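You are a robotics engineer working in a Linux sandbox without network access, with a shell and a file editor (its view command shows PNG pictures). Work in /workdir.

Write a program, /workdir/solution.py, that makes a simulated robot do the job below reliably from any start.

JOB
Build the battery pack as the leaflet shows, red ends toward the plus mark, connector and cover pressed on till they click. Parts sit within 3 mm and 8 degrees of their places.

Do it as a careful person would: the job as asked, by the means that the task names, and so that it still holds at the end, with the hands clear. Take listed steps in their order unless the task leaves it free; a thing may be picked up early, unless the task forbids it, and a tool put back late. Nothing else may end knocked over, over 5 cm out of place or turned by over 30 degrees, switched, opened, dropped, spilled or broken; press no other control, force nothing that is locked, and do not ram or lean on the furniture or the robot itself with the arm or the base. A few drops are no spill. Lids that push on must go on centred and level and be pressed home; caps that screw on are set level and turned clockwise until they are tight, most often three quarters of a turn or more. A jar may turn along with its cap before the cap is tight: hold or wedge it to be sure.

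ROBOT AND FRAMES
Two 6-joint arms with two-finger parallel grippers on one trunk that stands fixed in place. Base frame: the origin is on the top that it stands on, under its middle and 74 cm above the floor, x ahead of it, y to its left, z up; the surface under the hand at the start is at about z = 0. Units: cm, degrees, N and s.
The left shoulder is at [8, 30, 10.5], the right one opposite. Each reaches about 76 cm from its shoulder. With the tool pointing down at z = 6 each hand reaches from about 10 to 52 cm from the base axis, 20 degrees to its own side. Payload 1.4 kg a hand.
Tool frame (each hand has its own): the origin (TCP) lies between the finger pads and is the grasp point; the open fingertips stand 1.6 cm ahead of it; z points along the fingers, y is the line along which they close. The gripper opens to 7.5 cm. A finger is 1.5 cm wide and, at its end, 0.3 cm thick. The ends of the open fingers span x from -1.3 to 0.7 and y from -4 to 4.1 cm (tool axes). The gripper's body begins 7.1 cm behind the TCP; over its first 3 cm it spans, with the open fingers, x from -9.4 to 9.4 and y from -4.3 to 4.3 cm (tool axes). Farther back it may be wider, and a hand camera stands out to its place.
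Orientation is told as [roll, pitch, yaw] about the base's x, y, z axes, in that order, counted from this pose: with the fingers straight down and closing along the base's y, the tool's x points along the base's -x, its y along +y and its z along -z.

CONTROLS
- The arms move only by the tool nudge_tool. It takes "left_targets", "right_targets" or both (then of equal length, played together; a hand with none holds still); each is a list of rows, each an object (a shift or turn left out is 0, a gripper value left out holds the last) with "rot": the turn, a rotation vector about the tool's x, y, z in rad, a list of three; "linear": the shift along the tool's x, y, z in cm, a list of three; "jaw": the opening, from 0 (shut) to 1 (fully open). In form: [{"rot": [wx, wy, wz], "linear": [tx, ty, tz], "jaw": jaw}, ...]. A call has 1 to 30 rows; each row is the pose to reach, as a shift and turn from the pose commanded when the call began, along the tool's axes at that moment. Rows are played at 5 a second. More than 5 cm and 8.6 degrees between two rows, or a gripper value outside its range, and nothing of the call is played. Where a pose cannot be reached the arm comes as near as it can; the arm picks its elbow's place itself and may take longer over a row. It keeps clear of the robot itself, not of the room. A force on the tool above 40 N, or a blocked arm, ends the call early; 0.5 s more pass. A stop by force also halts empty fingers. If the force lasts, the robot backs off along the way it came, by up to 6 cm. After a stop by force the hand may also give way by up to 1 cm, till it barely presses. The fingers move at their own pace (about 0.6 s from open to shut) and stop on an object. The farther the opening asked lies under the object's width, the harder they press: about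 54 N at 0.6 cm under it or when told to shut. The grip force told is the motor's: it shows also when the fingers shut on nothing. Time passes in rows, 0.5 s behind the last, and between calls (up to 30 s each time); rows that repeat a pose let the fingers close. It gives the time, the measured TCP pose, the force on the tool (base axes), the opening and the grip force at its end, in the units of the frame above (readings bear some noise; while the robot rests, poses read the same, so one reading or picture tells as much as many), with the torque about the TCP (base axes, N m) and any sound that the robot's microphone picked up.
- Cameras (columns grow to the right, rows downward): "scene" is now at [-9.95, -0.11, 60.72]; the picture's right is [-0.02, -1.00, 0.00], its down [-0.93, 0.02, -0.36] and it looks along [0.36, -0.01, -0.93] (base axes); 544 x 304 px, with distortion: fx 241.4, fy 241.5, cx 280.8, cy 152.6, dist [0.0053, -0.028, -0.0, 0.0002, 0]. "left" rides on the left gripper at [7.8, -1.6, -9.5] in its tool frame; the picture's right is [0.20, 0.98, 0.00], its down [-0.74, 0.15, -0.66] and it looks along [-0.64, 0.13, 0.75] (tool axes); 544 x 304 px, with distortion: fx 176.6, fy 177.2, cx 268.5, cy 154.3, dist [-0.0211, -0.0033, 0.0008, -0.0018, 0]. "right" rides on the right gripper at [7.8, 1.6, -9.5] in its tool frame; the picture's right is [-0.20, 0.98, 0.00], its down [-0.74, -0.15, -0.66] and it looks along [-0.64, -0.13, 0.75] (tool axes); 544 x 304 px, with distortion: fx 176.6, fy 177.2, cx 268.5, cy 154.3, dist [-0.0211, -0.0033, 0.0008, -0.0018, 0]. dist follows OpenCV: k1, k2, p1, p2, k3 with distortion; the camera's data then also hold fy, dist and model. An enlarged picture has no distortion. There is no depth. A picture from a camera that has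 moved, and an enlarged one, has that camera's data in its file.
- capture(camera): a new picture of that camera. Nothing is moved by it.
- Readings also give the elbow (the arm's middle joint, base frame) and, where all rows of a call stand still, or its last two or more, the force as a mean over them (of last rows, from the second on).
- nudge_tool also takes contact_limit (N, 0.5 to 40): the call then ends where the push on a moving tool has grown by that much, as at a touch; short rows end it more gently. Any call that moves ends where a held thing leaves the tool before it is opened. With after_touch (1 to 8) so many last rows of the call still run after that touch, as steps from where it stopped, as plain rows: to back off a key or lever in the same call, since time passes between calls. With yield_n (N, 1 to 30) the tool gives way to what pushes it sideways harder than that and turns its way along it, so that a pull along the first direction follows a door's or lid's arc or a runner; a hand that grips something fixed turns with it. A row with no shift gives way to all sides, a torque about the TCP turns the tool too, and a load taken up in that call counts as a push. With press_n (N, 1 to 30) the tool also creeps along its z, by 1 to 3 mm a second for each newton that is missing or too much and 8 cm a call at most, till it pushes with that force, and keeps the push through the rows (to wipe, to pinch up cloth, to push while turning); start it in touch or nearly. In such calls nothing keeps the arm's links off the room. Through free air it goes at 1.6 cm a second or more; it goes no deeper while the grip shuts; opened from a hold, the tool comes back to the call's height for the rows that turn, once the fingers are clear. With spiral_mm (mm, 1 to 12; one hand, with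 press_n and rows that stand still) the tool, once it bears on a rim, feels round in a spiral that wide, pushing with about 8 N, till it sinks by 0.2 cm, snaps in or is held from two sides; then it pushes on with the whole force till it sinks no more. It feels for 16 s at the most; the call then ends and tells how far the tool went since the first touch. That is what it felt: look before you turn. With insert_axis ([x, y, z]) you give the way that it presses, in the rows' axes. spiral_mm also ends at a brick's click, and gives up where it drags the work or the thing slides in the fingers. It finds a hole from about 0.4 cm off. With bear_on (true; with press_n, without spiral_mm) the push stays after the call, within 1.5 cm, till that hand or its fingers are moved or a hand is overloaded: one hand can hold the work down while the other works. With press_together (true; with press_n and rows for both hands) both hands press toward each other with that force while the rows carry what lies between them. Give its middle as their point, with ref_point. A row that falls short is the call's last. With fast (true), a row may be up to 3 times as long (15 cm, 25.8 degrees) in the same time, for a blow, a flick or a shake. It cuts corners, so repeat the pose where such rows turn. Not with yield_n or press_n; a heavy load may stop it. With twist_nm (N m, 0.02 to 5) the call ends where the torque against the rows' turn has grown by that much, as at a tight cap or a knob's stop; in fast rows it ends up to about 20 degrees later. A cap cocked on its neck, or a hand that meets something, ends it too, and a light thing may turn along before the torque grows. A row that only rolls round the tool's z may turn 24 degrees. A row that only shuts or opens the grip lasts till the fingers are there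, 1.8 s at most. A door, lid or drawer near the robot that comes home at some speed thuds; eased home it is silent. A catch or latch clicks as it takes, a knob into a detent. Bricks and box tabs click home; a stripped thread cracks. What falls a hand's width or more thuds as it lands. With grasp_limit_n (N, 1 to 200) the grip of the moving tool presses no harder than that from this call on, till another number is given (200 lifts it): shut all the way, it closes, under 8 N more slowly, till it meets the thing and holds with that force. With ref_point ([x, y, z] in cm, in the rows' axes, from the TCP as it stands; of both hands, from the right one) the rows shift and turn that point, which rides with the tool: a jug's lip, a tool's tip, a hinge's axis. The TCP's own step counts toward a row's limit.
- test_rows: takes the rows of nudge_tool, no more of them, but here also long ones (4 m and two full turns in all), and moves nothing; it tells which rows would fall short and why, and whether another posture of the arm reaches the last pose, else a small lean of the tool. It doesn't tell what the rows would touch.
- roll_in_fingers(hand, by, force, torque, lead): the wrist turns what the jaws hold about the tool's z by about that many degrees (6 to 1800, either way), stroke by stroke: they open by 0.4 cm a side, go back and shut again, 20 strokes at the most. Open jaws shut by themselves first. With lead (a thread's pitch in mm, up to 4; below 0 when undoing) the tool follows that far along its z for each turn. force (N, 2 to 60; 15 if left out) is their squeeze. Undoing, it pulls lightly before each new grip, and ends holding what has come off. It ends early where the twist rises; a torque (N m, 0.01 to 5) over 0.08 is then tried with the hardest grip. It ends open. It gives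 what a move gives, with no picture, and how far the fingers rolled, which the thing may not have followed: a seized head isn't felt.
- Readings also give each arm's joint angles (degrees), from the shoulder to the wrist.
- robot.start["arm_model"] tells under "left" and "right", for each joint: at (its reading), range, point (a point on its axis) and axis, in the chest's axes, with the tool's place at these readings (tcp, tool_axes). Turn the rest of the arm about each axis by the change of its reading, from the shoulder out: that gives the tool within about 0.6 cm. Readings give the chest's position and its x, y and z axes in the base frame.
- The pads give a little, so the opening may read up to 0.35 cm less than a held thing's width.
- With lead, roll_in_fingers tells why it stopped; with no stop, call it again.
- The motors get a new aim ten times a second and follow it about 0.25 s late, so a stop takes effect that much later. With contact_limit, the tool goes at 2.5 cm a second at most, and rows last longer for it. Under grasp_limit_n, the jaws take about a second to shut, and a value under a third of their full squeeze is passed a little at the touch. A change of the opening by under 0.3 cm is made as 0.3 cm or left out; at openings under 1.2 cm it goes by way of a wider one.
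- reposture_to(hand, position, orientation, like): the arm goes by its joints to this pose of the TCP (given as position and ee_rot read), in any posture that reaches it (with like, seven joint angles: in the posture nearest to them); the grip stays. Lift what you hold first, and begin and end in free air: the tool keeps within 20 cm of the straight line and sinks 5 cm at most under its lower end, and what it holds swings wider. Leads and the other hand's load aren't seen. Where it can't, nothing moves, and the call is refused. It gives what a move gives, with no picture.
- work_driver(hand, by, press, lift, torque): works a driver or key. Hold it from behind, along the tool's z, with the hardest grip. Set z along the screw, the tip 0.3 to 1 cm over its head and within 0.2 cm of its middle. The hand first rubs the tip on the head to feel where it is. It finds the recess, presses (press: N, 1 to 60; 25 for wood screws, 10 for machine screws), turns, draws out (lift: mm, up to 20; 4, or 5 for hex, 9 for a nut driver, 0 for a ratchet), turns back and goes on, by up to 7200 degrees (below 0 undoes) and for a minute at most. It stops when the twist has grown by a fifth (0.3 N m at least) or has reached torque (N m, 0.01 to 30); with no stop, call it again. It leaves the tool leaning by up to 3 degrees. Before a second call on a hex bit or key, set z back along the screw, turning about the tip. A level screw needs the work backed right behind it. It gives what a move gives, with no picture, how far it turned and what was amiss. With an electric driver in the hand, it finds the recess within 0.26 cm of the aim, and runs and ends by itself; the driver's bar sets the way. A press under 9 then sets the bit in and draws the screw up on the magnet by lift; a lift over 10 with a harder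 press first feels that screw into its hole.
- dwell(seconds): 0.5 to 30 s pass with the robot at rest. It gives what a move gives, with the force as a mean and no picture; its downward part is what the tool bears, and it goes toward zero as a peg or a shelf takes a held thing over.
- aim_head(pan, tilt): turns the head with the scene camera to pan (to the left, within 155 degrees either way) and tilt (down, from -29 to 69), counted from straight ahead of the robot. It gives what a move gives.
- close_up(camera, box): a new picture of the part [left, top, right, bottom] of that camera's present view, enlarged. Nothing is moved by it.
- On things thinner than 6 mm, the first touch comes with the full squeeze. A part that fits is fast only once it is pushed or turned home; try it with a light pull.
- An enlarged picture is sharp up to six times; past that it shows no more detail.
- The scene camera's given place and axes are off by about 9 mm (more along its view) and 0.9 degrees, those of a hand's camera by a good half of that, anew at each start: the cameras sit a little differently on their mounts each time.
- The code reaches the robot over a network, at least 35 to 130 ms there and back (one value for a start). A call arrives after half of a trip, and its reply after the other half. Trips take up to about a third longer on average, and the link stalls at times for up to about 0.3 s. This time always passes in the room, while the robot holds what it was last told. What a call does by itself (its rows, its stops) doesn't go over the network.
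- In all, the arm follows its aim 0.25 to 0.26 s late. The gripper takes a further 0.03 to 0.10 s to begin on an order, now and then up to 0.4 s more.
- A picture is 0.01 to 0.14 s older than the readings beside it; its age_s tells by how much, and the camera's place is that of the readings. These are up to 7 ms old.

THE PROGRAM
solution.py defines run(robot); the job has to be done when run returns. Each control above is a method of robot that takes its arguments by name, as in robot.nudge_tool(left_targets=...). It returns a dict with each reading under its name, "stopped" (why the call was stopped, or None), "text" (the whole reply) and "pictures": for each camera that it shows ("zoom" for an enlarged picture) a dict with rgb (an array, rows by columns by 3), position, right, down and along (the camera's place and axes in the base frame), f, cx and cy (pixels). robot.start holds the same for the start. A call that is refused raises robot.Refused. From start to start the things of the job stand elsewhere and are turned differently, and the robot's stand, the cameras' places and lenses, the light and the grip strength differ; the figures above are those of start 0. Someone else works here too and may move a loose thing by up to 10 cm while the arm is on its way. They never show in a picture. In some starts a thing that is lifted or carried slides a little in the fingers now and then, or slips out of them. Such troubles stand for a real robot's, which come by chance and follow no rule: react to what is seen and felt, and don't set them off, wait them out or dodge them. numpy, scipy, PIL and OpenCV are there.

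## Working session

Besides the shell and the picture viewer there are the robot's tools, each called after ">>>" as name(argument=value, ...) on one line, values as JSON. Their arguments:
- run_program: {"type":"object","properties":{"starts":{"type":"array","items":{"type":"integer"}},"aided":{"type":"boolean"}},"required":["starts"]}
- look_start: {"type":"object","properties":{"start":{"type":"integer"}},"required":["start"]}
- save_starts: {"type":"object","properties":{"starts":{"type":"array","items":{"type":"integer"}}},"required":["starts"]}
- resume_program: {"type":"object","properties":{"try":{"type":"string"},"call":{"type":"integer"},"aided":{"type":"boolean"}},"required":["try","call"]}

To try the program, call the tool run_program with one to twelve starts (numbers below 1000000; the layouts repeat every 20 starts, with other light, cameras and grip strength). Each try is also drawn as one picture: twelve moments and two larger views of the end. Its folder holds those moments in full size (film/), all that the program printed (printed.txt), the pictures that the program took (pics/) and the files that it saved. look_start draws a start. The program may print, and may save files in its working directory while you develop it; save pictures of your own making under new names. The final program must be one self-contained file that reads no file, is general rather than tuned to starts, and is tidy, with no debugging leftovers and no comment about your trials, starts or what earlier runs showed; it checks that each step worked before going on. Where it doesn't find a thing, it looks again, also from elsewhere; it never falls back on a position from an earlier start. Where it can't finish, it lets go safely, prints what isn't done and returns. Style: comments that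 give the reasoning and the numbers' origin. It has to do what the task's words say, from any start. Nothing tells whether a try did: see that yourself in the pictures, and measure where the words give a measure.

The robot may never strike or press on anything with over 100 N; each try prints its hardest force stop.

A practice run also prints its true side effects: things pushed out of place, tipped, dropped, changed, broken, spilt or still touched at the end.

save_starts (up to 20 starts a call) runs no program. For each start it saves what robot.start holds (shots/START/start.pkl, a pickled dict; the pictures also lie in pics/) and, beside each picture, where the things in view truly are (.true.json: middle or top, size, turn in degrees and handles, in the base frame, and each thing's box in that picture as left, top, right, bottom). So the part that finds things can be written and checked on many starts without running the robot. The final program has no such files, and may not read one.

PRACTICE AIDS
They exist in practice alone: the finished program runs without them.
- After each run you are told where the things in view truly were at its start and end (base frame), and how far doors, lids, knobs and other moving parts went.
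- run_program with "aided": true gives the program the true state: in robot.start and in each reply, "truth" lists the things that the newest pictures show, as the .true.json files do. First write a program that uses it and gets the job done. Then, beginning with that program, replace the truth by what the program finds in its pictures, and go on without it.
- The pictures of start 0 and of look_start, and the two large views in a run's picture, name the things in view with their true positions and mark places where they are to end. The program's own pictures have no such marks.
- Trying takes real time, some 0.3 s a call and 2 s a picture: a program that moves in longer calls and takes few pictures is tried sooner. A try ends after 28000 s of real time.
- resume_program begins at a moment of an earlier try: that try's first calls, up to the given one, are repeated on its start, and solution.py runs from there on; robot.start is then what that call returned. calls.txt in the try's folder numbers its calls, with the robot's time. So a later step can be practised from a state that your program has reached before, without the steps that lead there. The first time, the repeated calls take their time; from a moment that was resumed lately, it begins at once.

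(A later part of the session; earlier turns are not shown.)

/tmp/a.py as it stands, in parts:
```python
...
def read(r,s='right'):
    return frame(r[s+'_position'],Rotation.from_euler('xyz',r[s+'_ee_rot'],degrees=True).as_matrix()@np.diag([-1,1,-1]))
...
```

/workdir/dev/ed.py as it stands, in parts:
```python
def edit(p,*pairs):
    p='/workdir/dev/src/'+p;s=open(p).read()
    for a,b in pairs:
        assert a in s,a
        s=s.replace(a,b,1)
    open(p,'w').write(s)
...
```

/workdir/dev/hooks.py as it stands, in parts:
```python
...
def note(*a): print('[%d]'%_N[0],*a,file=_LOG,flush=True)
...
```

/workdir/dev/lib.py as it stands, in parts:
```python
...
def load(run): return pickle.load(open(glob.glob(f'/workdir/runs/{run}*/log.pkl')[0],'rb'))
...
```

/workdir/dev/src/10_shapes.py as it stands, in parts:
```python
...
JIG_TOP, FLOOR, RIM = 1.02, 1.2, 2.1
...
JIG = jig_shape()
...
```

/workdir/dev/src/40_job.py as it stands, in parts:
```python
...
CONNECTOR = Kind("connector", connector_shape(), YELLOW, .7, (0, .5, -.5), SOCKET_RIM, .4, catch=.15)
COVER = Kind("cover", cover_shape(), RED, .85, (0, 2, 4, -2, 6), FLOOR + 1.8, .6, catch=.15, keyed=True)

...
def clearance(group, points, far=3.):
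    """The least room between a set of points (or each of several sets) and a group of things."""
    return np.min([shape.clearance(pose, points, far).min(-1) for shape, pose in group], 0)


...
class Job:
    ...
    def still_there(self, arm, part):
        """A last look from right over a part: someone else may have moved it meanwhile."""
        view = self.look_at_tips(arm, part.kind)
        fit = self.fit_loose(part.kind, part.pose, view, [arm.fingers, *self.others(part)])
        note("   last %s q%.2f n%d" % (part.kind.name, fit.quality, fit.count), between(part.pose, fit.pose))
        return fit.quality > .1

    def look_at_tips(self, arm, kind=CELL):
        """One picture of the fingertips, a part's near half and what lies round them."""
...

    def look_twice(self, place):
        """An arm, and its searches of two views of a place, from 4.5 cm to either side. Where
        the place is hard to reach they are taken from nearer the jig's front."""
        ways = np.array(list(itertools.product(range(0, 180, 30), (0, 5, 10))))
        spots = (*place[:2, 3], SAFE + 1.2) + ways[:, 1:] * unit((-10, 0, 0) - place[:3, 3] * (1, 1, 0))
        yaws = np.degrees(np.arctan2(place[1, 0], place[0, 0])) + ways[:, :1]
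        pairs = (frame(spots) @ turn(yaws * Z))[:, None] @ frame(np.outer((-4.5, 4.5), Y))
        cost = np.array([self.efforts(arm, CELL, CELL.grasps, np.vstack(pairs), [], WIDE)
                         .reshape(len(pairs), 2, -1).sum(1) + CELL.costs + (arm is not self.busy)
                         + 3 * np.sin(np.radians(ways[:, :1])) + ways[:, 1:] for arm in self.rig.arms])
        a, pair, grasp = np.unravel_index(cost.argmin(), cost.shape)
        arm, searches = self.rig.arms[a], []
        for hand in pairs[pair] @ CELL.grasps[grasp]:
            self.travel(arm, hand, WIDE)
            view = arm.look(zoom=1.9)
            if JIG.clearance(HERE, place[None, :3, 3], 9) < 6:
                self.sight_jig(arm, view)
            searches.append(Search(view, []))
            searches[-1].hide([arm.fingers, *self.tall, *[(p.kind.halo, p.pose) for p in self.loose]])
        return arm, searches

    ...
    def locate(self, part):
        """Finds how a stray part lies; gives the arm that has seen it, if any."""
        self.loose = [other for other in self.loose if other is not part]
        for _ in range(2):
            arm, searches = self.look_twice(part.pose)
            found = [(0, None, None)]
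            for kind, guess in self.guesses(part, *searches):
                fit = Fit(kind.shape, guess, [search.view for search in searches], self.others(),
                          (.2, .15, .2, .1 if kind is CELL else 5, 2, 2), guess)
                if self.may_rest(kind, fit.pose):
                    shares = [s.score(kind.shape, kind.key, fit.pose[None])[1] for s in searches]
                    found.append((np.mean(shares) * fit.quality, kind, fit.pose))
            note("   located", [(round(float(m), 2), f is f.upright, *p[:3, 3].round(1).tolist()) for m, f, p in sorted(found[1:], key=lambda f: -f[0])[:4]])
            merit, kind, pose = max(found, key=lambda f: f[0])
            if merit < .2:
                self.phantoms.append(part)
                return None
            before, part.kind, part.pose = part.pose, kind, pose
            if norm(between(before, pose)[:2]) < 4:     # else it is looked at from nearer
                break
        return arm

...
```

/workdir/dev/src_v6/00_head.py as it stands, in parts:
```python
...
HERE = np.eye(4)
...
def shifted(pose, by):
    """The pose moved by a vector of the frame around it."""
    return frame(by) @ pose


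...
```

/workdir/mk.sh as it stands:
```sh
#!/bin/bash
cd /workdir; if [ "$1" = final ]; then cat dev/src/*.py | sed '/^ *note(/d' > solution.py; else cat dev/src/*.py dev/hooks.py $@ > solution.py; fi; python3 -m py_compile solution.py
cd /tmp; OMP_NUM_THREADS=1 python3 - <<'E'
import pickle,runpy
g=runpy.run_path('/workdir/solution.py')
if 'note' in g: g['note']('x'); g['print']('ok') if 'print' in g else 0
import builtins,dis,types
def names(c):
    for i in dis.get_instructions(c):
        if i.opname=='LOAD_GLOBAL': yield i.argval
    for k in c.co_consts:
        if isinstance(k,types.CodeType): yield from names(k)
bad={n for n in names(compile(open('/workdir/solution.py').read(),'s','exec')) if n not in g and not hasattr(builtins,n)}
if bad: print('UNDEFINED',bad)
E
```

```bash
cd /workdir && python3 - <<'E'
exec(open('/workdir/dev/ed.py').read())
edit('40_job.py',
('RED, .85, (0, 2, 4, -2, 6), FLOOR + 1.8, .6, catch','RED, .85, (1, 2.5, 4, 6), FLOOR + 1.8, .5, catch'),
('return fit.quality > .1\n\n    def look_at_tips','return fit.quality > .25\n\n    def look_at_tips'),
('''    def look_twice(self, place):
        """An arm, and its searches of two views of a place, from 4.5 cm to either side. Where
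        the place is hard to reach they are taken from nearer the jig's front."""
        ways =''','''    def look_twice(self, part):
        """An arm, and its searches of two views of a part's place, from 4.5 cm to either side.
        Where the place is hard to reach they are taken from nearer the jig's front."""
        place, ways = part.pose,'''),
('''            if JIG.clearance(HERE, place[None, :3, 3], 9) < 6:
                self.sight_jig''','''            # The jig makes the view more exact, unless the cover hides an unknown part of it.
            if JIG.clearance(HERE, place[None, :3, 3], 9) < 6 and part.kind is not COVER:
                self.sight_jig'''),
('self.look_twice(part.pose)','self.look_twice(part)'),
)
E
cat > dev/misseat.py <<'E'
_wi=Job.work_in; _MS=[0]
def _w(self,arm,pose):
    if arm.load.kind is COVER and not _MS[0]:
        _MS[0]=1; rng=np.random.default_rng(int(abs(self.rig.base[0,3])*1e4))
        off=np.array([(0,.75,0),(0,-.75,0),(.6,0,0),(-.6,.3,0)])[rng.integers(4)]; note('MISSEAT',off)
        p=COVER.proud; COVER.proud=2
        try: return _wi(self,arm,shifted(pose,off))
        finally: COVER.proud=p
    return _wi(self,arm,pose)
Job.work_in=_w
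E
grep -n "place, ways" -A1 dev/src/40_job.py; ./mk.sh
```

```text
724:        place, ways = part.pose, np.array(list(itertools.product(range(0, 180, 30), (0, 5, 10))))
725-        spots = (*place[:2, 3], SAFE + 1.2) + ways[:, 1:] * unit((-10, 0, 0) - place[:3, 3] * (1, 1, 0))
```

```bash
cd /workdir && ./mk.sh dev/misseat.py
```

```text
(no output)
```

>>> run_program(starts=[5000,5001,5002,5003,5004,5005,5006,5007,5008,5009,5010,5011], aided=true)

```text
start 5000: the program ran to its end; ended at 1491 s after 1183 calls; force stops 0; side effects: pack cover is still touched; picture: runs/054_start5000/film.png
truly, at the start (base frame, cm): battery cell middle [15.9, 22.5, 1.5], turned 90.0 degrees; battery cell middle [15.9, 17.9, 1.5], turned 90.0 degrees; battery cell middle [15.9, 13.3, 1.5], turned 90.0 degrees; battery cell middle [15.9, 8.7, 1.5], turned 90.0 degrees; battery cell middle [15.9, 4.1, 1.5], turned 90.0 degrees; battery cell middle [15.4, -2.8, 1.4], turned 92.0 degrees; blue contact plate middle [15.9, -16.9, 1.4], turned -90.0 degrees; white contact plate middle [15.9, -22.1, 1.4], turned -90.0 degrees; red contact plate middle [15.9, -11.7, 1.4], turned -90.0 degrees; protection board middle [0.6, -16.3, 0.9], turned 78.0 degrees; battery connector middle [36.0, -4.7, 0.8], turned -18.0 degrees; battery cover middle [38.2, 11.1, 0.6], turned -87.0 degrees; lid hinge middle [28.9, 36.0, 1.4], turned 0.0 degrees; lid hinge middle [28.9, 41.0, 1.4], turned 0.0 degrees; flat battery middle [37.4, 46.0, 1.3], turned -90.0 degrees; coin cell middle [21.4, 33.0, 1.0], turned -90.0 degrees
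truly, at the end (base frame, cm): battery cell middle [26.8, 7.2, 2.1], turned 0.0 degrees; battery cell middle [26.8, -7.2, 2.1], turned 0.0 degrees; battery cell middle [26.7, 0.1, 2.1], turned 0.0 degrees; battery connector middle [28.3, -12.3, 2.0], turned -90.0 degrees; battery cover middle [29.7, 1.8, 3.6], turned -89.0 degrees; leaflet middle [54.3, 1.2, 13.3], turned -88.0 degrees; lid hinge middle [28.9, 36.0, 1.4], turned 0.0 degrees; lid hinge middle [28.9, 41.0, 1.4], turned 0.0 degrees; memory stick middle [14.6, 39.8, 1.0], turned -90.0 degrees; radio card middle [21.4, 45.0, 1.0], turned -90.0 degrees; flat battery middle [37.4, 46.0, 1.3], turned -90.0 degrees; speaker middle [28.9, 47.3, 1.4], turned -90.0 degrees
Trouble: the board doesn't sit in its seat.
Trouble: the cover doesn't sit in its seat.
Trouble: something holds the hand off its place.
Trouble: no grasp brings the cover to its seat.
Trouble: no grasp brings the cover to its seat.
Trouble: no grasp brings the cover to its seat.
Trouble: no grasp brings the cover to its seat.
Trouble: something holds the hand off its place.
Trouble: no grasp brings the cover to its seat.
Trouble: something holds the hand off its place.
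Trouble: the cover doesn't sit in its seat.
Trouble: something holds the hand off its place.
Trouble: something holds the hand off its place.
Trouble: something holds the hand off its place.
Trouble: something holds the hand off its place.
Trouble: something holds the hand off its place.
Trouble: something holds the hand off its place.
Trouble: something holds the hand off its place.
Trouble: something holds the hand off its place.
Trouble: something holds the hand off its place.
Not done: the hands aren't clear.
Not done: cover

start 5001: the program ran to its end; ended at 849 s after 607 calls; force stops 0; side effects: none; picture: runs/054_start5001/film.png
truly, at the start (base frame, cm): battery cell middle [25.9, 22.5, 1.5], turned 90.0 degrees; battery cell middle [25.9, 17.9, 1.5], turned 90.0 degrees; battery cell middle [25.9, 13.3, 1.5], turned 90.0 degrees; battery cell middle [25.9, 8.7, 1.5], turned 90.0 degrees; battery cell middle [25.9, 4.1, 1.5], turned 90.0 degrees; battery cell middle [25.9, -0.5, 1.5], turned 90.0 degrees; blue contact plate middle [25.9, -16.9, 1.4], turned -90.0 degrees; white contact plate middle [25.9, -6.5, 1.4], turned -90.0 degrees; white contact plate middle [25.9, -22.1, 1.4], turned -90.0 degrees; red contact plate middle [25.9, -11.7, 1.4], turned -90.0 degrees; protection board middle [43.1, -19.0, 0.9], turned -109.0 degrees; battery connector middle [43.5, 13.5, 0.8], turned -179.0 degrees; battery cover middle [50.0, 9.8, 0.6], turned -92.0 degrees; lid hinge middle [38.9, 36.0, 1.4], turned 0.0 degrees; coin cell middle [31.4, 33.0, 1.0], turned -90.0 degrees; lid hinge middle [38.9, 41.0, 1.4], turned 0.0 degrees
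truly, at the end (base frame, cm): battery connector middle [38.3, -12.3, 2.0], turned 90.0 degrees; battery cover middle [38.3, 0.0, 2.8], turned -90.0 degrees; memory stick middle [24.6, 50.0, 1.0], turned -90.0 degrees; processor middle [31.4, 51.8, 1.0], turned 0.0 degrees; memory stick middle [24.6, 39.8, 1.0], turned -90.0 degrees; radio card middle [31.4, 45.0, 1.0], turned -90.0 degrees; port board middle [31.4, 38.5, 1.3], turned -90.0 degrees; speaker middle [38.9, 52.5, 1.4], turned -90.0 degrees; speaker middle [38.9, 47.3, 1.4], turned -90.0 degrees; coin cell middle [31.4, 33.0, 1.0], turned -90.0 degrees; lid hinge middle [38.9, 41.0, 1.4], turned 0.0 degrees; lid hinge middle [38.9, 36.0, 1.4], turned 0.0 degrees; flat battery middle [47.4, 46.0, 1.3], turned -90.0 degrees
Trouble: the cover doesn't sit in its seat.
The pack is built.

start 5002: the program ran to its end; ended at 1923 s after 1609 calls; force stops 0; side effects: none; picture: runs/054_start5002/film.png
truly, at the start (base frame, cm): battery cell middle [25.9, 27.5, 1.5], turned 90.0 degrees; battery cell middle [25.9, 22.9, 1.5], turned 90.0 degrees; battery cell middle [25.9, 18.3, 1.5], turned 90.0 degrees; battery cell middle [25.9, 13.7, 1.5], turned 90.0 degrees; battery cell middle [25.9, 9.1, 1.5], turned 90.0 degrees; battery cell middle [26.2, 2.2, 1.4], turned 90.0 degrees; blue contact plate middle [25.9, -11.9, 1.4], turned -90.0 degrees; white contact plate middle [25.9, -17.1, 1.4], turned -90.0 degrees; red contact plate middle [25.9, -6.7, 1.4], turned -90.0 degrees; protection board middle [37.7, -15.1, 0.9], turned 0.0 degrees; battery connector middle [51.6, -5.5, 0.8], turned -139.0 degrees; battery cover middle [48.5, 14.1, 0.6], turned -82.0 degrees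; lid hinge middle [38.9, 41.0, 1.4], turned 0.0 degrees; coin cell middle [31.4, 38.0, 1.0], turned -90.0 degrees; port board middle [31.4, 43.5, 1.3], turned -90.0 degrees; lid hinge middle [38.9, 46.0, 1.4], turned 0.0 degrees
truly, at the end (base frame, cm): battery cell middle [36.8, -2.0, 2.1], turned 0.0 degrees; battery cell middle [39.0, 12.0, 2.1], turned 180.0 degrees; battery cell middle [36.7, 12.0, 2.1], turned 180.0 degrees; battery connector middle [38.3, -7.3, 2.0], turned 90.0 degrees; battery cover middle [38.3, 5.7, 2.7], turned -90.0 degrees; memory stick middle [24.6, 55.0, 1.0], turned -90.0 degrees; memory stick middle [24.6, 44.8, 1.0], turned -90.0 degrees; radio card middle [31.4, 50.0, 1.0], turned -90.0 degrees; processor middle [31.4, 56.8, 1.0], turned 0.0 degrees; port board middle [31.4, 43.5, 1.3], turned -90.0 degrees; coin cell middle [31.4, 38.0, 1.0], turned -90.0 degrees; speaker middle [38.9, 52.3, 1.4], turned -90.0 degrees; lid hinge middle [38.9, 46.0, 1.4], turned 0.0 degrees; speaker middle [38.9, 57.5, 1.4], turned -90.0 degrees; lid hinge middle [38.9, 41.0, 1.4], turned 0.0 degrees; flat battery middle [47.4, 51.0, 1.3], turned -90.0 degrees
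Trouble: the cover doesn't sit in its seat.
Trouble: something holds the hand off its place.
Trouble: the cover isn't where it was.
Trouble: no cover is to be seen.
Trouble: no grasp brings the cover to its seat.
Trouble: the cover keeps turning up elsewhere.
Trouble: no cover is to be seen.
Trouble: no cover is to be seen.
Trouble: the cover isn't to be made out in the fingers.
Trouble: the cover is held back by something.
Trouble: the cover isn't to be made out in the fingers.
Trouble: the cover is held back by something.
Trouble: no cover is to be seen.
Trouble: something holds the hand off its place.
Trouble: no cover is to be seen.
Trouble: the cover keeps turning up elsewhere.
Trouble: no cover is to be seen.
Trouble: the cover isn't where it was.
Trouble: the cover isn't where it was.
Trouble: the cover isn't where it was.
Not done: cover

start 5003: the program ran to its end; ended at 2335 s after 2194 calls; force stops 0; side effects: none; picture: runs/054_start5003/film.png
truly, at the start (base frame, cm): battery cell middle [25.9, 22.5, 1.5], turned 90.0 degrees; battery cell middle [25.9, 17.9, 1.5], turned 90.0 degrees; battery cell middle [25.9, 13.3, 1.5], turned 90.0 degrees; battery cell middle [25.9, 8.7, 1.5], turned 90.0 degrees; battery cell middle [25.9, 4.1, 1.5], turned 90.0 degrees; battery cell middle [25.9, -0.5, 1.5], turned 90.0 degrees; blue contact plate middle [25.9, -16.9, 1.4], turned -90.0 degrees; white contact plate middle [25.9, -6.5, 1.4], turned -90.0 degrees; white contact plate middle [25.9, -22.1, 1.4], turned -90.0 degrees; red contact plate middle [25.9, -11.7, 1.4], turned -90.0 degrees; protection board middle [36.6, -27.7, 0.9], turned -44.0 degrees; battery connector middle [35.3, -18.3, 0.8], turned 131.0 degrees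; battery cover middle [47.6, 3.3, 0.6], turned -91.0 degrees; lid hinge middle [38.9, 36.0, 1.4], turned 0.0 degrees; coin cell middle [31.4, 33.0, 1.0], turned -90.0 degrees; lid hinge middle [38.9, 41.0, 1.4], turned 0.0 degrees
truly, at the end (base frame, cm): battery connector middle [38.3, -12.3, 2.0], turned 90.0 degrees; battery cover middle [38.4, -0.7, 3.1], turned -90.0 degrees; memory stick middle [24.6, 50.0, 1.0], turned -90.0 degrees; memory stick middle [24.6, 39.8, 1.0], turned -90.0 degrees; processor middle [31.4, 51.8, 1.0], turned 0.0 degrees; radio card middle [31.4, 45.0, 1.0], turned -90.0 degrees; port board middle [31.4, 38.5, 1.3], turned -90.0 degrees; speaker middle [38.9, 52.5, 1.4], turned -90.0 degrees; speaker middle [38.9, 47.3, 1.4], turned -90.0 degrees; coin cell middle [31.4, 33.0, 1.0], turned -90.0 degrees; lid hinge middle [38.9, 41.0, 1.4], turned 0.0 degrees; lid hinge middle [38.9, 36.0, 1.4], turned 0.0 degrees; flat battery middle [47.4, 46.0, 1.3], turned -90.0 degrees
Trouble: the cover doesn't sit in its seat.
Trouble: the cover isn't where it was.
Trouble: the cover isn't where it was.
Trouble: no cover is to be seen.
Trouble: no cover is to be seen.
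Trouble: no cover is to be seen.
Trouble: no cover is to be seen.
Trouble: no cover is to be seen.
Trouble: no cover is to be seen.
Trouble: no cover is to be seen.
Trouble: no grasp brings the cover to its seat.
Trouble: no grasp brings the cover to its seat.
Trouble: no cover is to be seen.
Trouble: no cover is to be seen.
Trouble: no cover is to be seen.
Trouble: no cover is to be seen.
Trouble: no cover is to be seen.
Trouble: no cover is to be seen.
Trouble: the cover isn't where it was.
Trouble: no cover is to be seen.
Not done: cover

start 5004: the program ran to its end; ended at 997 s after 755 calls; force stops 0; side effects: none; picture: runs/054_start5004/film.png
truly, at the start (base frame, cm): battery cell middle [25.9, 22.5, 1.5], turned 90.0 degrees; battery cell middle [25.9, 17.9, 1.5], turned 90.0 degrees; battery cell middle [25.9, 13.3, 1.5], turned 90.0 degrees; battery cell middle [25.9, 8.7, 1.5], turned 90.0 degrees; battery cell middle [25.9, 4.1, 1.5], turned 90.0 degrees; battery cell middle [26.0, -2.7, 1.4], turned 91.0 degrees; blue contact plate middle [25.9, -16.9, 1.4], turned -90.0 degrees; white contact plate middle [25.9, -22.1, 1.4], turned -90.0 degrees; protection board middle [30.1, -30.4, 0.9], turned -137.0 degrees; battery connector middle [43.8, -20.3, 0.8], turned 152.0 degrees; battery cover middle [47.7, 15.3, 0.6], turned -85.0 degrees; lid hinge middle [38.9, 36.0, 1.4], turned 0.0 degrees; coin cell middle [31.4, 33.0, 1.0], turned -90.0 degrees; lid hinge middle [38.9, 41.0, 1.4], turned 0.0 degrees; port board middle [31.4, 38.5, 1.3], turned -90.0 degrees; speaker middle [38.9, 47.3, 1.4], turned -90.0 degrees
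truly, at the end (base frame, cm): battery connector middle [38.3, -12.3, 2.0], turned 90.0 degrees; battery cover middle [38.3, 0.0, 2.8], turned -89.0 degrees; memory stick middle [24.6, 50.0, 1.0], turned -90.0 degrees; memory stick middle [24.6, 39.8, 1.0], turned -90.0 degrees; processor middle [31.4, 51.8, 1.0], turned 0.0 degrees; radio card middle [31.4, 45.0, 1.0], turned -90.0 degrees; port board middle [31.4, 38.5, 1.3], turned -90.0 degrees; speaker middle [38.9, 52.5, 1.4], turned -90.0 degrees; speaker middle [38.9, 47.3, 1.4], turned -90.0 degrees; coin cell middle [31.4, 33.0, 1.0], turned -90.0 degrees; lid hinge middle [38.9, 41.0, 1.4], turned 0.0 degrees; lid hinge middle [38.9, 36.0, 1.4], turned 0.0 degrees; flat battery middle [47.4, 46.0, 1.3], turned -90.0 degrees
Trouble: the cover doesn't sit in its seat.
Trouble: the cover isn't where it was.
Trouble: the cover isn't to be made out in the fingers.
Trouble: the cover is held back by something.
Trouble: the cover keeps turning up elsewhere.
Trouble: something holds the hand off its place.
The pack is built.

start 5005: the program ran to its end; ended at 765 s after 585 calls; force stops 0; side effects: none; picture: runs/054_start5005/film.png
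truly, at the start (base frame, cm): battery cell middle [25.9, 27.5, 1.5], turned 90.0 degrees; battery cell middle [25.9, 22.9, 1.5], turned 90.0 degrees; battery cell middle [25.9, 18.3, 1.5], turned 90.0 degrees; battery cell middle [25.9, 13.7, 1.5], turned 90.0 degrees; battery cell middle [25.9, 9.1, 1.5], turned 90.0 degrees; battery cell middle [25.5, 4.5, 1.5], turned 90.0 degrees; blue contact plate middle [25.9, -11.9, 1.4], turned -90.0 degrees; white contact plate middle [25.9, -1.5, 1.4], turned -90.0 degrees; white contact plate middle [25.9, -17.1, 1.4], turned -90.0 degrees; red contact plate middle [25.9, -6.7, 1.4], turned -90.0 degrees; protection board middle [42.7, -18.4, 0.9], turned 102.0 degrees; battery connector middle [35.9, -18.4, 0.8], turned -87.0 degrees; battery cover middle [47.6, 18.2, 0.6], turned -85.0 degrees; lid hinge middle [38.9, 41.0, 1.4], turned 0.0 degrees; coin cell middle [31.4, 38.0, 1.0], turned -90.0 degrees; port board middle [31.4, 43.5, 1.3], turned -90.0 degrees
truly, at the end (base frame, cm): battery connector middle [38.3, -7.3, 2.0], turned -90.0 degrees; battery cover middle [38.3, 5.0, 2.8], turned -90.0 degrees; memory stick middle [24.6, 55.0, 1.0], turned -90.0 degrees; memory stick middle [24.6, 44.8, 1.0], turned -90.0 degrees; radio card middle [31.4, 50.0, 1.0], turned -90.0 degrees; processor middle [31.4, 56.8, 1.0], turned 0.0 degrees; port board middle [31.4, 43.5, 1.3], turned -90.0 degrees; coin cell middle [31.4, 38.0, 1.0], turned -90.0 degrees; speaker middle [38.9, 52.3, 1.4], turned -90.0 degrees; lid hinge middle [38.9, 46.0, 1.4], turned 0.0 degrees; speaker middle [38.9, 57.5, 1.4], turned -90.0 degrees; lid hinge middle [38.9, 41.0, 1.4], turned 0.0 degrees; flat battery middle [47.4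, 51.0, 1.3], turned -90.0 degrees
Trouble: the cover doesn't sit in its seat.
The pack is built.

start 5006: the program ran to its end; ended at 1534 s after 1323 calls; force stops 0; side effects: none; picture: runs/054_start5006/film.png
truly, at the start (base frame, cm): battery cell middle [25.9, 27.5, 1.5], turned 90.0 degrees; battery cell middle [25.9, 22.9, 1.5], turned 90.0 degrees; battery cell middle [25.9, 18.3, 1.5], turned 90.0 degrees; battery cell middle [25.9, 13.7, 1.5], turned 90.0 degrees; battery cell middle [25.9, 9.1, 1.5], turned 90.0 degrees; battery cell middle [25.9, 4.5, 1.5], turned 90.0 degrees; blue contact plate middle [25.9, -11.9, 1.4], turned -90.0 degrees; white contact plate middle [25.9, -17.1, 1.4], turned -90.0 degrees; red contact plate middle [25.9, -6.7, 1.4], turned -90.0 degrees; protection board middle [42.8, -21.6, 0.9], turned -32.0 degrees; battery connector middle [32.9, -23.0, 0.8], turned -138.0 degrees; battery cover middle [47.7, 19.5, 0.6], turned -81.0 degrees; lid hinge middle [38.9, 41.0, 1.4], turned 0.0 degrees; coin cell middle [31.4, 38.0, 1.0], turned -90.0 degrees; port board middle [31.4, 43.5, 1.3], turned -90.0 degrees; lid hinge middle [38.9, 46.0, 1.4], turned 0.0 degrees
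truly, at the end (base frame, cm): battery connector middle [38.3, -7.3, 2.0], turned -90.0 degrees; battery cover middle [38.3, 5.0, 2.8], turned -90.0 degrees; memory stick middle [24.6, 55.0, 1.0], turned -90.0 degrees; memory stick middle [24.6, 44.8, 1.0], turned -90.0 degrees; radio card middle [31.4, 50.0, 1.0], turned -90.0 degrees; processor middle [31.4, 56.8, 1.0], turned 0.0 degrees; port board middle [31.4, 43.5, 1.3], turned -90.0 degrees; coin cell middle [31.4, 38.0, 1.0], turned -90.0 degrees; speaker middle [38.9, 52.3, 1.4], turned -90.0 degrees; speaker middle [38.9, 57.5, 1.4], turned -90.0 degrees; lid hinge middle [38.9, 46.0, 1.4], turned 0.0 degrees; lid hinge middle [38.9, 41.0, 1.4], turned 0.0 degrees; flat battery middle [47.4, 51.0, 1.3], turned -90.0 degrees
Trouble: the cover doesn't sit in its seat.
Trouble: the cover isn't where it was.
Trouble: no cover is to be seen.
Trouble: no cover is to be seen.
Trouble: no cover is to be seen.
Trouble: no grasp brings the cover to its seat.
Trouble: no cover is to be seen.
Trouble: the cover doesn't sit in its seat.
The pack is built.

start 5007: the program ran to its end; ended at 1249 s after 1079 calls; force stops 0; side effects: none; picture: runs/054_start5007/film.png
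truly, at the start (base frame, cm): battery cell middle [25.9, 12.5, 1.5], turned 90.0 degrees; battery cell middle [25.9, 7.9, 1.5], turned 90.0 degrees; battery cell middle [25.9, 3.3, 1.5], turned 90.0 degrees; battery cell middle [25.9, -1.3, 1.5], turned 90.0 degrees; battery cell middle [25.9, -5.9, 1.5], turned 90.0 degrees; battery cell middle [25.9, -10.5, 1.5], turned 90.0 degrees; blue contact plate middle [25.9, -26.9, 1.4], turned -90.0 degrees; white contact plate middle [25.9, -16.5, 1.4], turned -90.0 degrees; white contact plate middle [25.9, -32.1, 1.4], turned -90.0 degrees; red contact plate middle [25.9, -21.7, 1.4], turned -90.0 degrees; protection board middle [40.0, -38.7, 0.9], turned 41.0 degrees; battery connector middle [17.6, -11.9, 0.8], turned -51.0 degrees; battery cover middle [46.9, 5.7, 0.6], turned -80.0 degrees; lid hinge middle [38.9, 31.0, 1.4], turned 0.0 degrees; lid hinge middle [38.9, 26.0, 1.4], turned 0.0 degrees; speaker middle [38.9, 37.3, 1.4], turned -90.0 degrees
truly, at the end (base frame, cm): battery connector middle [38.3, -22.3, 2.0], turned -91.0 degrees; battery cover middle [38.3, -10.0, 2.8], turned -90.0 degrees; memory stick middle [24.6, 40.0, 1.0], turned -90.0 degrees; processor middle [31.4, 41.8, 1.0], turned 0.0 degrees; radio card middle [31.4, 35.0, 1.0], turned -90.0 degrees; memory stick middle [24.6, 29.8, 1.0], turned -90.0 degrees; speaker middle [38.9, 42.5, 1.4], turned -90.0 degrees; speaker middle [38.9, 37.3, 1.4], turned -90.0 degrees; port board middle [31.4, 28.5, 1.3], turned -90.0 degrees; lid hinge middle [38.9, 31.0, 1.4], turned 0.0 degrees; coin cell middle [31.4, 23.0, 1.0], turned -90.0 degrees; lid hinge middle [38.9, 26.0, 1.4], turned 0.0 degrees; flat battery middle [47.4,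 36.0, 1.3], turned -90.0 degrees
Trouble: the cover doesn't sit in its seat.
Trouble: the cover isn't where it was.
Trouble: the cover isn't where it was.
Trouble: the cover isn't where it was.
Trouble: no cover is to be seen.
Trouble: no cover is to be seen.
Trouble: the cover doesn't go into its seat.
The pack is built.

start 5008: the program ran to its end; ended at 2275 s after 2125 calls; force stops 0; side effects: none; picture: runs/054_start5008/film.png
truly, at the start (base frame, cm): battery cell middle [25.9, 12.5, 1.5], turned 90.0 degrees; battery cell middle [25.9, 7.9, 1.5], turned 90.0 degrees; battery cell middle [25.9, 3.3, 1.5], turned 90.0 degrees; battery cell middle [25.9, -1.3, 1.5], turned 90.0 degrees; battery cell middle [25.9, -5.9, 1.5], turned 90.0 degrees; battery cell middle [25.9, -10.5, 1.5], turned 90.0 degrees; blue contact plate middle [25.9, -26.9, 1.4], turned -90.0 degrees; white contact plate middle [25.9, -16.5, 1.4], turned -90.0 degrees; white contact plate middle [25.9, -32.1, 1.4], turned -90.0 degrees; red contact plate middle [25.9, -21.7, 1.4], turned -90.0 degrees; protection board middle [31.6, -39.7, 0.9], turned 166.0 degrees; battery connector middle [51.6, -22.3, 0.8], turned -7.0 degrees; battery cover middle [48.0, -5.2, 0.6], turned 82.0 degrees; lid hinge middle [38.9, 31.0, 1.4], turned 0.0 degrees; lid hinge middle [38.9, 26.0, 1.4], turned 0.0 degrees; speaker middle [38.9, 37.3, 1.4], turned -90.0 degrees
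truly, at the end (base frame, cm): battery connector middle [38.3, -22.3, 2.0], turned 90.0 degrees; battery cover middle [37.8, -9.0, 3.4], turned -90.0 degrees; memory stick middle [24.6, 40.0, 1.0], turned -90.0 degrees; processor middle [31.4, 41.8, 1.0], turned 0.0 degrees; radio card middle [31.4, 35.0, 1.0], turned -90.0 degrees; memory stick middle [24.6, 29.8, 1.0], turned -90.0 degrees; speaker middle [38.9, 42.5, 1.4], turned -90.0 degrees; speaker middle [38.9, 37.3, 1.4], turned -90.0 degrees; port board middle [31.4, 28.5, 1.3], turned -90.0 degrees; lid hinge middle [38.9, 31.0, 1.4], turned 0.0 degrees; coin cell middle [31.4, 23.0, 1.0], turned -90.0 degrees; lid hinge middle [38.9, 26.0, 1.4], turned 0.0 degrees; flat battery middle [47.4, 36.0, 1.3], turned -90.0 degrees
Trouble: the cover doesn't sit in its seat.
Trouble: something holds the hand off its place.
Trouble: the cover isn't where it was.
Trouble: the cover isn't where it was.
Trouble: the cover isn't where it was.
Trouble: no cover is to be seen.
Trouble: no cover is to be seen.
Trouble: no cover is to be seen.
Trouble: no cover is to be seen.
Trouble: no cover is to be seen.
Trouble: no cover is to be seen.
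Trouble: no cover is to be seen.
Trouble: no cover is to be seen.
Trouble: no cover is to be seen.
Trouble: no cover is to be seen.
Trouble: no cover is to be seen.
Trouble: no cover is to be seen.
Trouble: no cover is to be seen.
Trouble: no cover is to be seen.
Trouble: no cover is to be seen.
Not done: cover

start 5009: the program ran to its end; ended at 1958 s after 1898 calls; force stops 0; side effects: none; picture: runs/054_start5009/film.png
truly, at the start (base frame, cm): battery cell middle [25.9, 22.5, 1.5], turned 90.0 degrees; battery cell middle [25.9, 17.9, 1.5], turned 90.0 degrees; battery cell middle [25.9, 13.3, 1.5], turned 90.0 degrees; battery cell middle [25.9, 8.7, 1.5], turned 90.0 degrees; battery cell middle [25.9, 4.1, 1.5], turned 90.0 degrees; battery cell middle [26.1, -2.3, 1.4], turned 95.0 degrees; blue contact plate middle [25.9, -16.9, 1.4], turned -90.0 degrees; white contact plate middle [25.9, -6.5, 1.4], turned -90.0 degrees; white contact plate middle [25.9, -22.1, 1.4], turned -90.0 degrees; red contact plate middle [25.9, -11.7, 1.4], turned -90.0 degrees; protection board middle [31.4, -34.9, 0.9], turned -164.0 degrees; battery connector middle [22.3, -29.6, 0.8], turned 121.0 degrees; battery cover middle [48.5, 12.8, 0.6], turned -85.0 degrees; lid hinge middle [38.9, 36.0, 1.4], turned 0.0 degrees; coin cell middle [31.4, 33.0, 1.0], turned -90.0 degrees; lid hinge middle [38.9, 41.0, 1.4], turned 0.0 degrees
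truly, at the end (base frame, cm): blue contact plate middle [38.0, 11.3, 2.9], turned 90.0 degrees; battery connector middle [38.3, -12.3, 2.0], turned 89.0 degrees; battery cover middle [38.3, -0.6, 2.8], turned -91.0 degrees; memory stick middle [24.6, 50.0, 1.0], turned -90.0 degrees; memory stick middle [24.6, 39.8, 1.0], turned -90.0 degrees; processor middle [31.4, 51.8, 1.0], turned 0.0 degrees; radio card middle [31.4, 45.0, 1.0], turned -90.0 degrees; port board middle [31.4, 38.5, 1.3], turned -90.0 degrees; speaker middle [38.9, 52.5, 1.4], turned -90.0 degrees; speaker middle [38.9, 47.3, 1.4], turned -90.0 degrees; coin cell middle [31.4, 33.0, 1.0], turned -90.0 degrees; lid hinge middle [38.9, 41.0, 1.4], turned 0.0 degrees; lid hinge middle [38.9, 36.0, 1.4], turned 0.0 degrees; flat battery middle [47.4, 46.0, 1.3], turned -90.0 degrees
Trouble: the cover doesn't sit in its seat.
Trouble: the cover isn't where it was.
Trouble: the cover isn't where it was.
Trouble: the cover isn't where it was.
Trouble: no grasp brings the cover to its seat.
Trouble: no cover is to be seen.
Trouble: no cover is to be seen.
Trouble: no grasp brings the cover to its seat.
Trouble: the cover isn't where it was.
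Trouble: no cover is to be seen.
Trouble: no cover is to be seen.
Trouble: no cover is to be seen.
Trouble: no cover is to be seen.
Trouble: the cover isn't where it was.
Trouble: no cover is to be seen.
Trouble: no cover is to be seen.
Trouble: no cover is to be seen.
Trouble: no cover is to be seen.
Trouble: no cover is to be seen.
Trouble: no cover is to be seen.
Not done: cover

start 5010: the program ran to its end; ended at 2040 s after 1956 calls; force stops 0; side effects: none; picture: runs/054_start5010/film.png
truly, at the start (base frame, cm): battery cell middle [20.9, 17.5, 1.5], turned 90.0 degrees; battery cell middle [20.9, 12.9, 1.5], turned 90.0 degrees; battery cell middle [21.3, 8.3, 1.5], turned 90.0 degrees; battery cell middle [20.9, 3.7, 1.5], turned 90.0 degrees; battery cell middle [20.9, -0.9, 1.5], turned 90.0 degrees; battery cell middle [20.9, -5.5, 1.5], turned 90.0 degrees; blue contact plate middle [20.9, -21.9, 1.4], turned -90.0 degrees; white contact plate middle [20.9, -11.5, 1.4], turned -90.0 degrees; white contact plate middle [20.9, -27.1, 1.4], turned -90.0 degrees; red contact plate middle [20.9, -16.7, 1.4], turned -90.0 degrees; protection board middle [34.1, -25.4, 0.9], turned 1.0 degrees; battery connector middle [26.9, -33.5, 0.8], turned -146.0 degrees; battery cover middle [42.2, 6.8, 0.6], turned -86.0 degrees; lid hinge middle [33.9, 31.0, 1.4], turned 0.0 degrees; lid hinge middle [33.9, 36.0, 1.4], turned 0.0 degrees; flat battery middle [42.4, 41.0, 1.3], turned -90.0 degrees
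truly, at the end (base frame, cm): battery connector middle [33.3, -17.3, 2.0], turned -90.0 degrees; battery cover middle [33.3, -5.0, 2.9], turned -90.0 degrees; memory stick middle [19.6, 45.0, 1.0], turned -90.0 degrees; processor middle [26.4, 46.8, 1.0], turned 0.0 degrees; radio card middle [26.4, 40.0, 1.0], turned -90.0 degrees; memory stick middle [19.6, 34.8, 1.0], turned -90.0 degrees; speaker middle [33.9, 47.5, 1.4], turned -90.0 degrees; speaker middle [33.9, 42.3, 1.4], turned -90.0 degrees; port board middle [26.4, 33.5, 1.3], turned -90.0 degrees; lid hinge middle [33.9, 36.0, 1.4], turned 0.0 degrees; coin cell middle [26.4, 28.0, 1.0], turned -90.0 degrees; lid hinge middle [33.9, 31.0, 1.4], turned 0.0 degrees; flat battery middle [42.4, 41.0, 1.3], turned -90.0 degrees
Trouble: the cover doesn't sit in its seat.
Trouble: the cover isn't where it was.
Trouble: no cover is to be seen.
Trouble: no cover is to be seen.
Trouble: no cover is to be seen.
Trouble: no cover is to be seen.
Trouble: the cover isn't where it was.
Trouble: the cover isn't where it was.
Trouble: no cover is to be seen.
Trouble: no cover is to be seen.
Trouble: no cover is to be seen.
Trouble: the cover isn't where it was.
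Trouble: the cover isn't to be made out in the fingers.
Trouble: the cover is held back by something.
Trouble: no cover is to be seen.
Trouble: no cover is to be seen.
Trouble: no cover is to be seen.
Trouble: no cover is to be seen.
Trouble: no cover is to be seen.
Trouble: no cover is to be seen.
Not done: cover

start 5011: the program ran to its end; ended at 1564 s after 1350 calls; force stops 0; side effects: none; picture: runs/054_start5011/film.png
truly, at the start (base frame, cm): battery cell middle [20.9, 22.5, 1.5], turned 90.0 degrees; battery cell middle [20.9, 17.9, 1.5], turned 90.0 degrees; battery cell middle [20.9, 13.3, 1.5], turned 90.0 degrees; battery cell middle [20.9, 8.7, 1.5], turned 90.0 degrees; battery cell middle [20.9, 4.1, 1.5], turned 90.0 degrees; battery cell middle [20.9, -0.5, 1.5], turned 90.0 degrees; blue contact plate middle [20.9, -16.9, 1.4], turned -90.0 degrees; white contact plate middle [20.9, -6.5, 1.4], turned -90.0 degrees; white contact plate middle [20.9, -22.1, 1.4], turned -90.0 degrees; red contact plate middle [20.9, -11.7, 1.4], turned -90.0 degrees; protection board middle [36.1, -25.2, 0.9], turned -128.0 degrees; battery connector middle [27.6, -33.5, 0.8], turned -140.0 degrees; battery cover middle [42.9, 9.9, 0.6], turned -93.0 degrees; lid hinge middle [33.9, 36.0, 1.4], turned 0.0 degrees; lid hinge middle [33.9, 41.0, 1.4], turned 0.0 degrees; coin cell middle [26.4, 33.0, 1.0], turned -90.0 degrees
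truly, at the end (base frame, cm): battery connector middle [33.3, -12.3, 2.0], turned -90.0 degrees; battery cover middle [33.3, 0.0, 2.8], turned -90.0 degrees; memory stick middle [19.6, 50.0, 1.0], turned -90.0 degrees; processor middle [26.4, 51.8, 1.0], turned 0.0 degrees; radio card middle [26.4, 45.0, 1.0], turned -90.0 degrees; memory stick middle [19.6, 39.8, 1.0], turned -90.0 degrees; port board middle [26.4, 38.5, 1.3], turned -90.0 degrees; speaker middle [33.9, 52.5, 1.4], turned -90.0 degrees; speaker middle [33.9, 47.3, 1.4], turned -90.0 degrees; lid hinge middle [33.9, 41.0, 1.4], turned 0.0 degrees; coin cell middle [26.4, 33.0, 1.0], turned -90.0 degrees; lid hinge middle [33.9, 36.0, 1.4], turned 0.0 degrees; flat battery middle [42.4, 46.0, 1.3], turned -90.0 degrees
Trouble: the cover doesn't sit in its seat.
Trouble: the cover isn't where it was.
Trouble: no cover is to be seen.
Trouble: no grasp brings the cover to its seat.
Trouble: no cover is to be seen.
Trouble: no grasp brings the cover to its seat.
Trouble: no grasp brings the cover to its seat.
Trouble: no cover is to be seen.
Trouble: the cover is held back by something.
Trouble: no cover is to be seen.
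Trouble: the cover doesn't go into its seat.
The pack is built.
```

```bash
cd /workdir; for s in 5000 5001 5002 5003 5004 5005 5006 5007 5008 5009 5010 5011; do echo "== $s"; awk '/MISSEAT/{f=1} f' runs/054_start$s/notes.txt | grep -E "MISSEAT|\] left|seated cover|felt|located|fetch|TROUBLE" | awk '{print} /TROUBLE/{n++; if(n==2) exit}' | cut -c1-150; done
```

```text
== 5000
[618] MISSEAT [0.6 0.  0. ]
[626] left [ 0.03  0.07  0.96 -0.67 -0.43  0.08] 0 0
[631]    fit457 looks_seated cover q0.37 n382 [ 0.04  0.    0.33 -0.01 -2.35  0.05 -0.1 ]
[631] seated cover [ 0.   -0.04  0.33 -2.35  0.01  0.05] 0.37
[660]    located []
[660] TROUBLE the cover doesn't sit in its seat
[674]    located [(0.05, True, 11.2, -14.4, 2.9), (0.04, True, 11.3, -14.1, 2.8)]
[728] TROUBLE something holds the hand off its place
== 5001
[497] MISSEAT [ 0.   -0.75  0.  ]
[510] left [ 0.09 -0.34  0.88 -0.89 -0.88  0.21] 0 0
[515]    fit359 looks_seated cover q0.84 n329 [ 0.26  0.02  0.95 -0.03 -0.5   0.05 -0.08]
[515] seated cover [ 0.02 -0.26  0.95 -0.5   0.03  0.05] 0.84
[522]    felt 0.82
[535]    located [(0.58, True, 0.2, -1.1, 3.4), (0.58, True, 0.2, -1.1, 3.4), (0.18, True, 0.2, -1.2, 3.4), (0.16, True, 0.2, -1.3, 3.4)]
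[535]    fetch left 1.2 [-1.52  0.    1.37] [ 0.14 -0.   -0.99] -0.9 [ 0.18 -1.11  3.44] [-0.   -0.01  1.  ]
[542] TROUBLE the cover doesn't sit in its seat
[584] left [-0.02 -0.12  0.17  0.16 -0.22  0.16] 0 0
[589]    fit389 looks_seated cover q0.99 n319 [-0.02  0.    0.18  0.    0.06  0.09  0.  ]
[589] seated cover [ 0.    0.02  0.18  0.06 -0.    0.09] 0.99
== 5002
[428] MISSEAT [0.   0.75 0.  ]
[437] left [ 0.   -0.1   0.03 -0.26 -0.1   0.09] 0 0
[442]    fit308 looks_seated cover q0.84 n310 [ 0.11  0.01 -0.29 -0.    0.72  0.04  0.05]
[442] seated cover [ 0.01 -0.11 -0.29  0.72  0.    0.04] 0.84
[474]    located [(0.04, True, 10.2, -14.6, 3.6)]
[474] TROUBLE the cover doesn't sit in its seat
[488]    located [(0.02, True, 3.6, -14.2, -1.5)]
[533] TROUBLE something holds the hand off its place
== 5003
[541] MISSEAT [ 0.   -0.75  0.  ]
[550] left [ 0.14 -0.11  0.5  -0.7  -0.43  0.06] 0 0
[555]    fit368 looks_seated cover q0.76 n339 [ 0.19  0.02  0.8  -0.02 -1.09 -0.06 -0.16]
[555] seated cover [ 0.02 -0.19  0.8  -1.09  0.02 -0.06] 0.76
[561]    felt 0.38
[594]    located []
[594] TROUBLE the cover doesn't sit in its seat
[608]    located []
[677] TROUBLE the cover isn't where it was
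== 5004
[420] MISSEAT [0.   0.75 0.  ]
[429] left [-0.01  0.02  0.09  0.02 -0.23  0.23] 0 0
[434]    fit335 looks_seated cover q0.88 n242 [ 0.21 -0.04 -0.65  0.02  0.26  0.16  0.14]
[434] seated cover [-0.04 -0.21 -0.65  0.26 -0.02  0.16] 0.88
[441]    felt 0.01
[474]    located []
[474] TROUBLE the cover doesn't sit in its seat
[488]    located []
[527] TROUBLE the cover isn't where it was
== 5005
[438] MISSEAT [0.6 0.  0. ]
[453] left [-0.09  0.1   1.06 -0.03 -0.75 -0.04] 0 0
[458]    fit332 looks_seated cover q0.37 n383 [ 0.    0.01  0.32 -0.   -1.76  0.04 -0.15]
[458] seated cover [ 0.01 -0.    0.32 -1.76  0.    0.04] 0.37
[489]    located []
[489] TROUBLE the cover doesn't sit in its seat
[503]    located []
[562] left [-0.07  0.05  0.12  0.45 -0.39  0.02] 0 0
[567]    fit397 looks_seated cover q1.00 n319 [-0.14 -0.02  0.12  0.01  0.04 -0.03  0.  ]
[567] seated cover [-0.02  0.14  0.12  0.04 -0.01 -0.03] 1.0
== 5006
[471] MISSEAT [0.   0.75 0.  ]
[484] left [-0.16 -0.13  0.24 -0.55 -0.34 -0.06] 0 0
[489]    fit318 looks_seated cover q0.90 n238 [ 0.33 -0.04 -0.89  0.02  0.36  0.08  0.19]
[489] seated cover [-0.04 -0.33 -0.89  0.36 -0.02  0.08] 0.9
[495]    felt 0.07
[528]    located []
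[528] TROUBLE the cover doesn't sit in its seat
[542]    located []
[611] TROUBLE the cover isn't where it was
== 5007
[410] MISSEAT [-0.6  0.3  0. ]
[430] left [ 0.05 -0.14  0.95 -0.7  -1.08 -0.33] 0 0
[435]    fit326 looks_seated cover q0.34 n206 [ 0.2  -0.   -0.9   0.    1.41  0.03 -0.04]
[435] seated cover [-0.   -0.2  -0.9   1.41 -0.    0.03] 0.34
[446]    felt 0.91
[460]    located []
[460] TROUBLE the cover doesn't sit in its seat
[474]    located [(0.03, True, 22.2, 1.3, 0.3), (0.02, True, 22.3, 1.2, 0.5), (0.01, True, 21.1, 13.9, 1.6), (0.01, True, 21.1, 13.9, 1.6)]
[511] TROUBLE the cover isn't where it was
== 5008
[451] MISSEAT [-0.6  0.3  0. ]
[463] left [ 0.25  0.19  0.85  0.75 -0.95  0.22] 0 0
[468]    fit334 looks_seated cover q0.29 n394 [ 0.16 -0.01  0.38  0.01 -2.03 -0.08 -0.17]
[468] seated cover [-0.01 -0.16  0.38 -2.03 -0.01 -0.08] 0.29
[474]    felt 0.81
[488]    located []
[488] TROUBLE the cover doesn't sit in its seat
[502]    located []
[554] TROUBLE something holds the hand off its place
== 5009
[440] MISSEAT [ 0.   -0.75  0.  ]
[450] left [-0.03  0.18  0.28  0.79 -0.55  0.05] 0 0
[455]    fit329 looks_seated cover q0.94 n339 [ 0.69 -0.05  0.11  0.    0.78 -0.01  0.03]
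[455] seated cover [-0.05 -0.69  0.11  0.78 -0.   -0.01] 0.94
[488]    located []
[488] TROUBLE the cover doesn't sit in its seat
[502]    located []
[537] TROUBLE the cover isn't where it was
== 5010
[441] MISSEAT [0.6 0.  0. ]
[456] left [-0.02  0.    1.15 -0.89 -0.59 -0.28] 0 0
[461]    fit332 looks_seated cover q0.30 n383 [ 0.1  -0.    0.12 -0.   -1.75  0.06 -0.07]
[461] seated cover [-0.   -0.1   0.12 -1.75  0.    0.06] 0.3
[497]    located []
[497] TROUBLE the cover doesn't sit in its seat
[511]    located []
[580] TROUBLE the cover isn't where it was
== 5011
[424] MISSEAT [0.   0.75 0.  ]
[432] left [ 0.14 -0.24  0.5  -0.94 -0.42 -0.06] 0 0
[437]    fit328 looks_seated cover q0.59 n379 [-0.01  0.02  0.82 -0.    1.04 -0.17 -0.12]
[437] seated cover [ 0.02  0.01  0.82  1.04  0.   -0.17] 0.59
[443]    felt 0.05
[480]    located [(0.06, True, 5.6, -12.5, -1.6)]
[480] TROUBLE the cover doesn't sit in its seat
[494]    located []
[563] TROUBLE the cover isn't where it was
```

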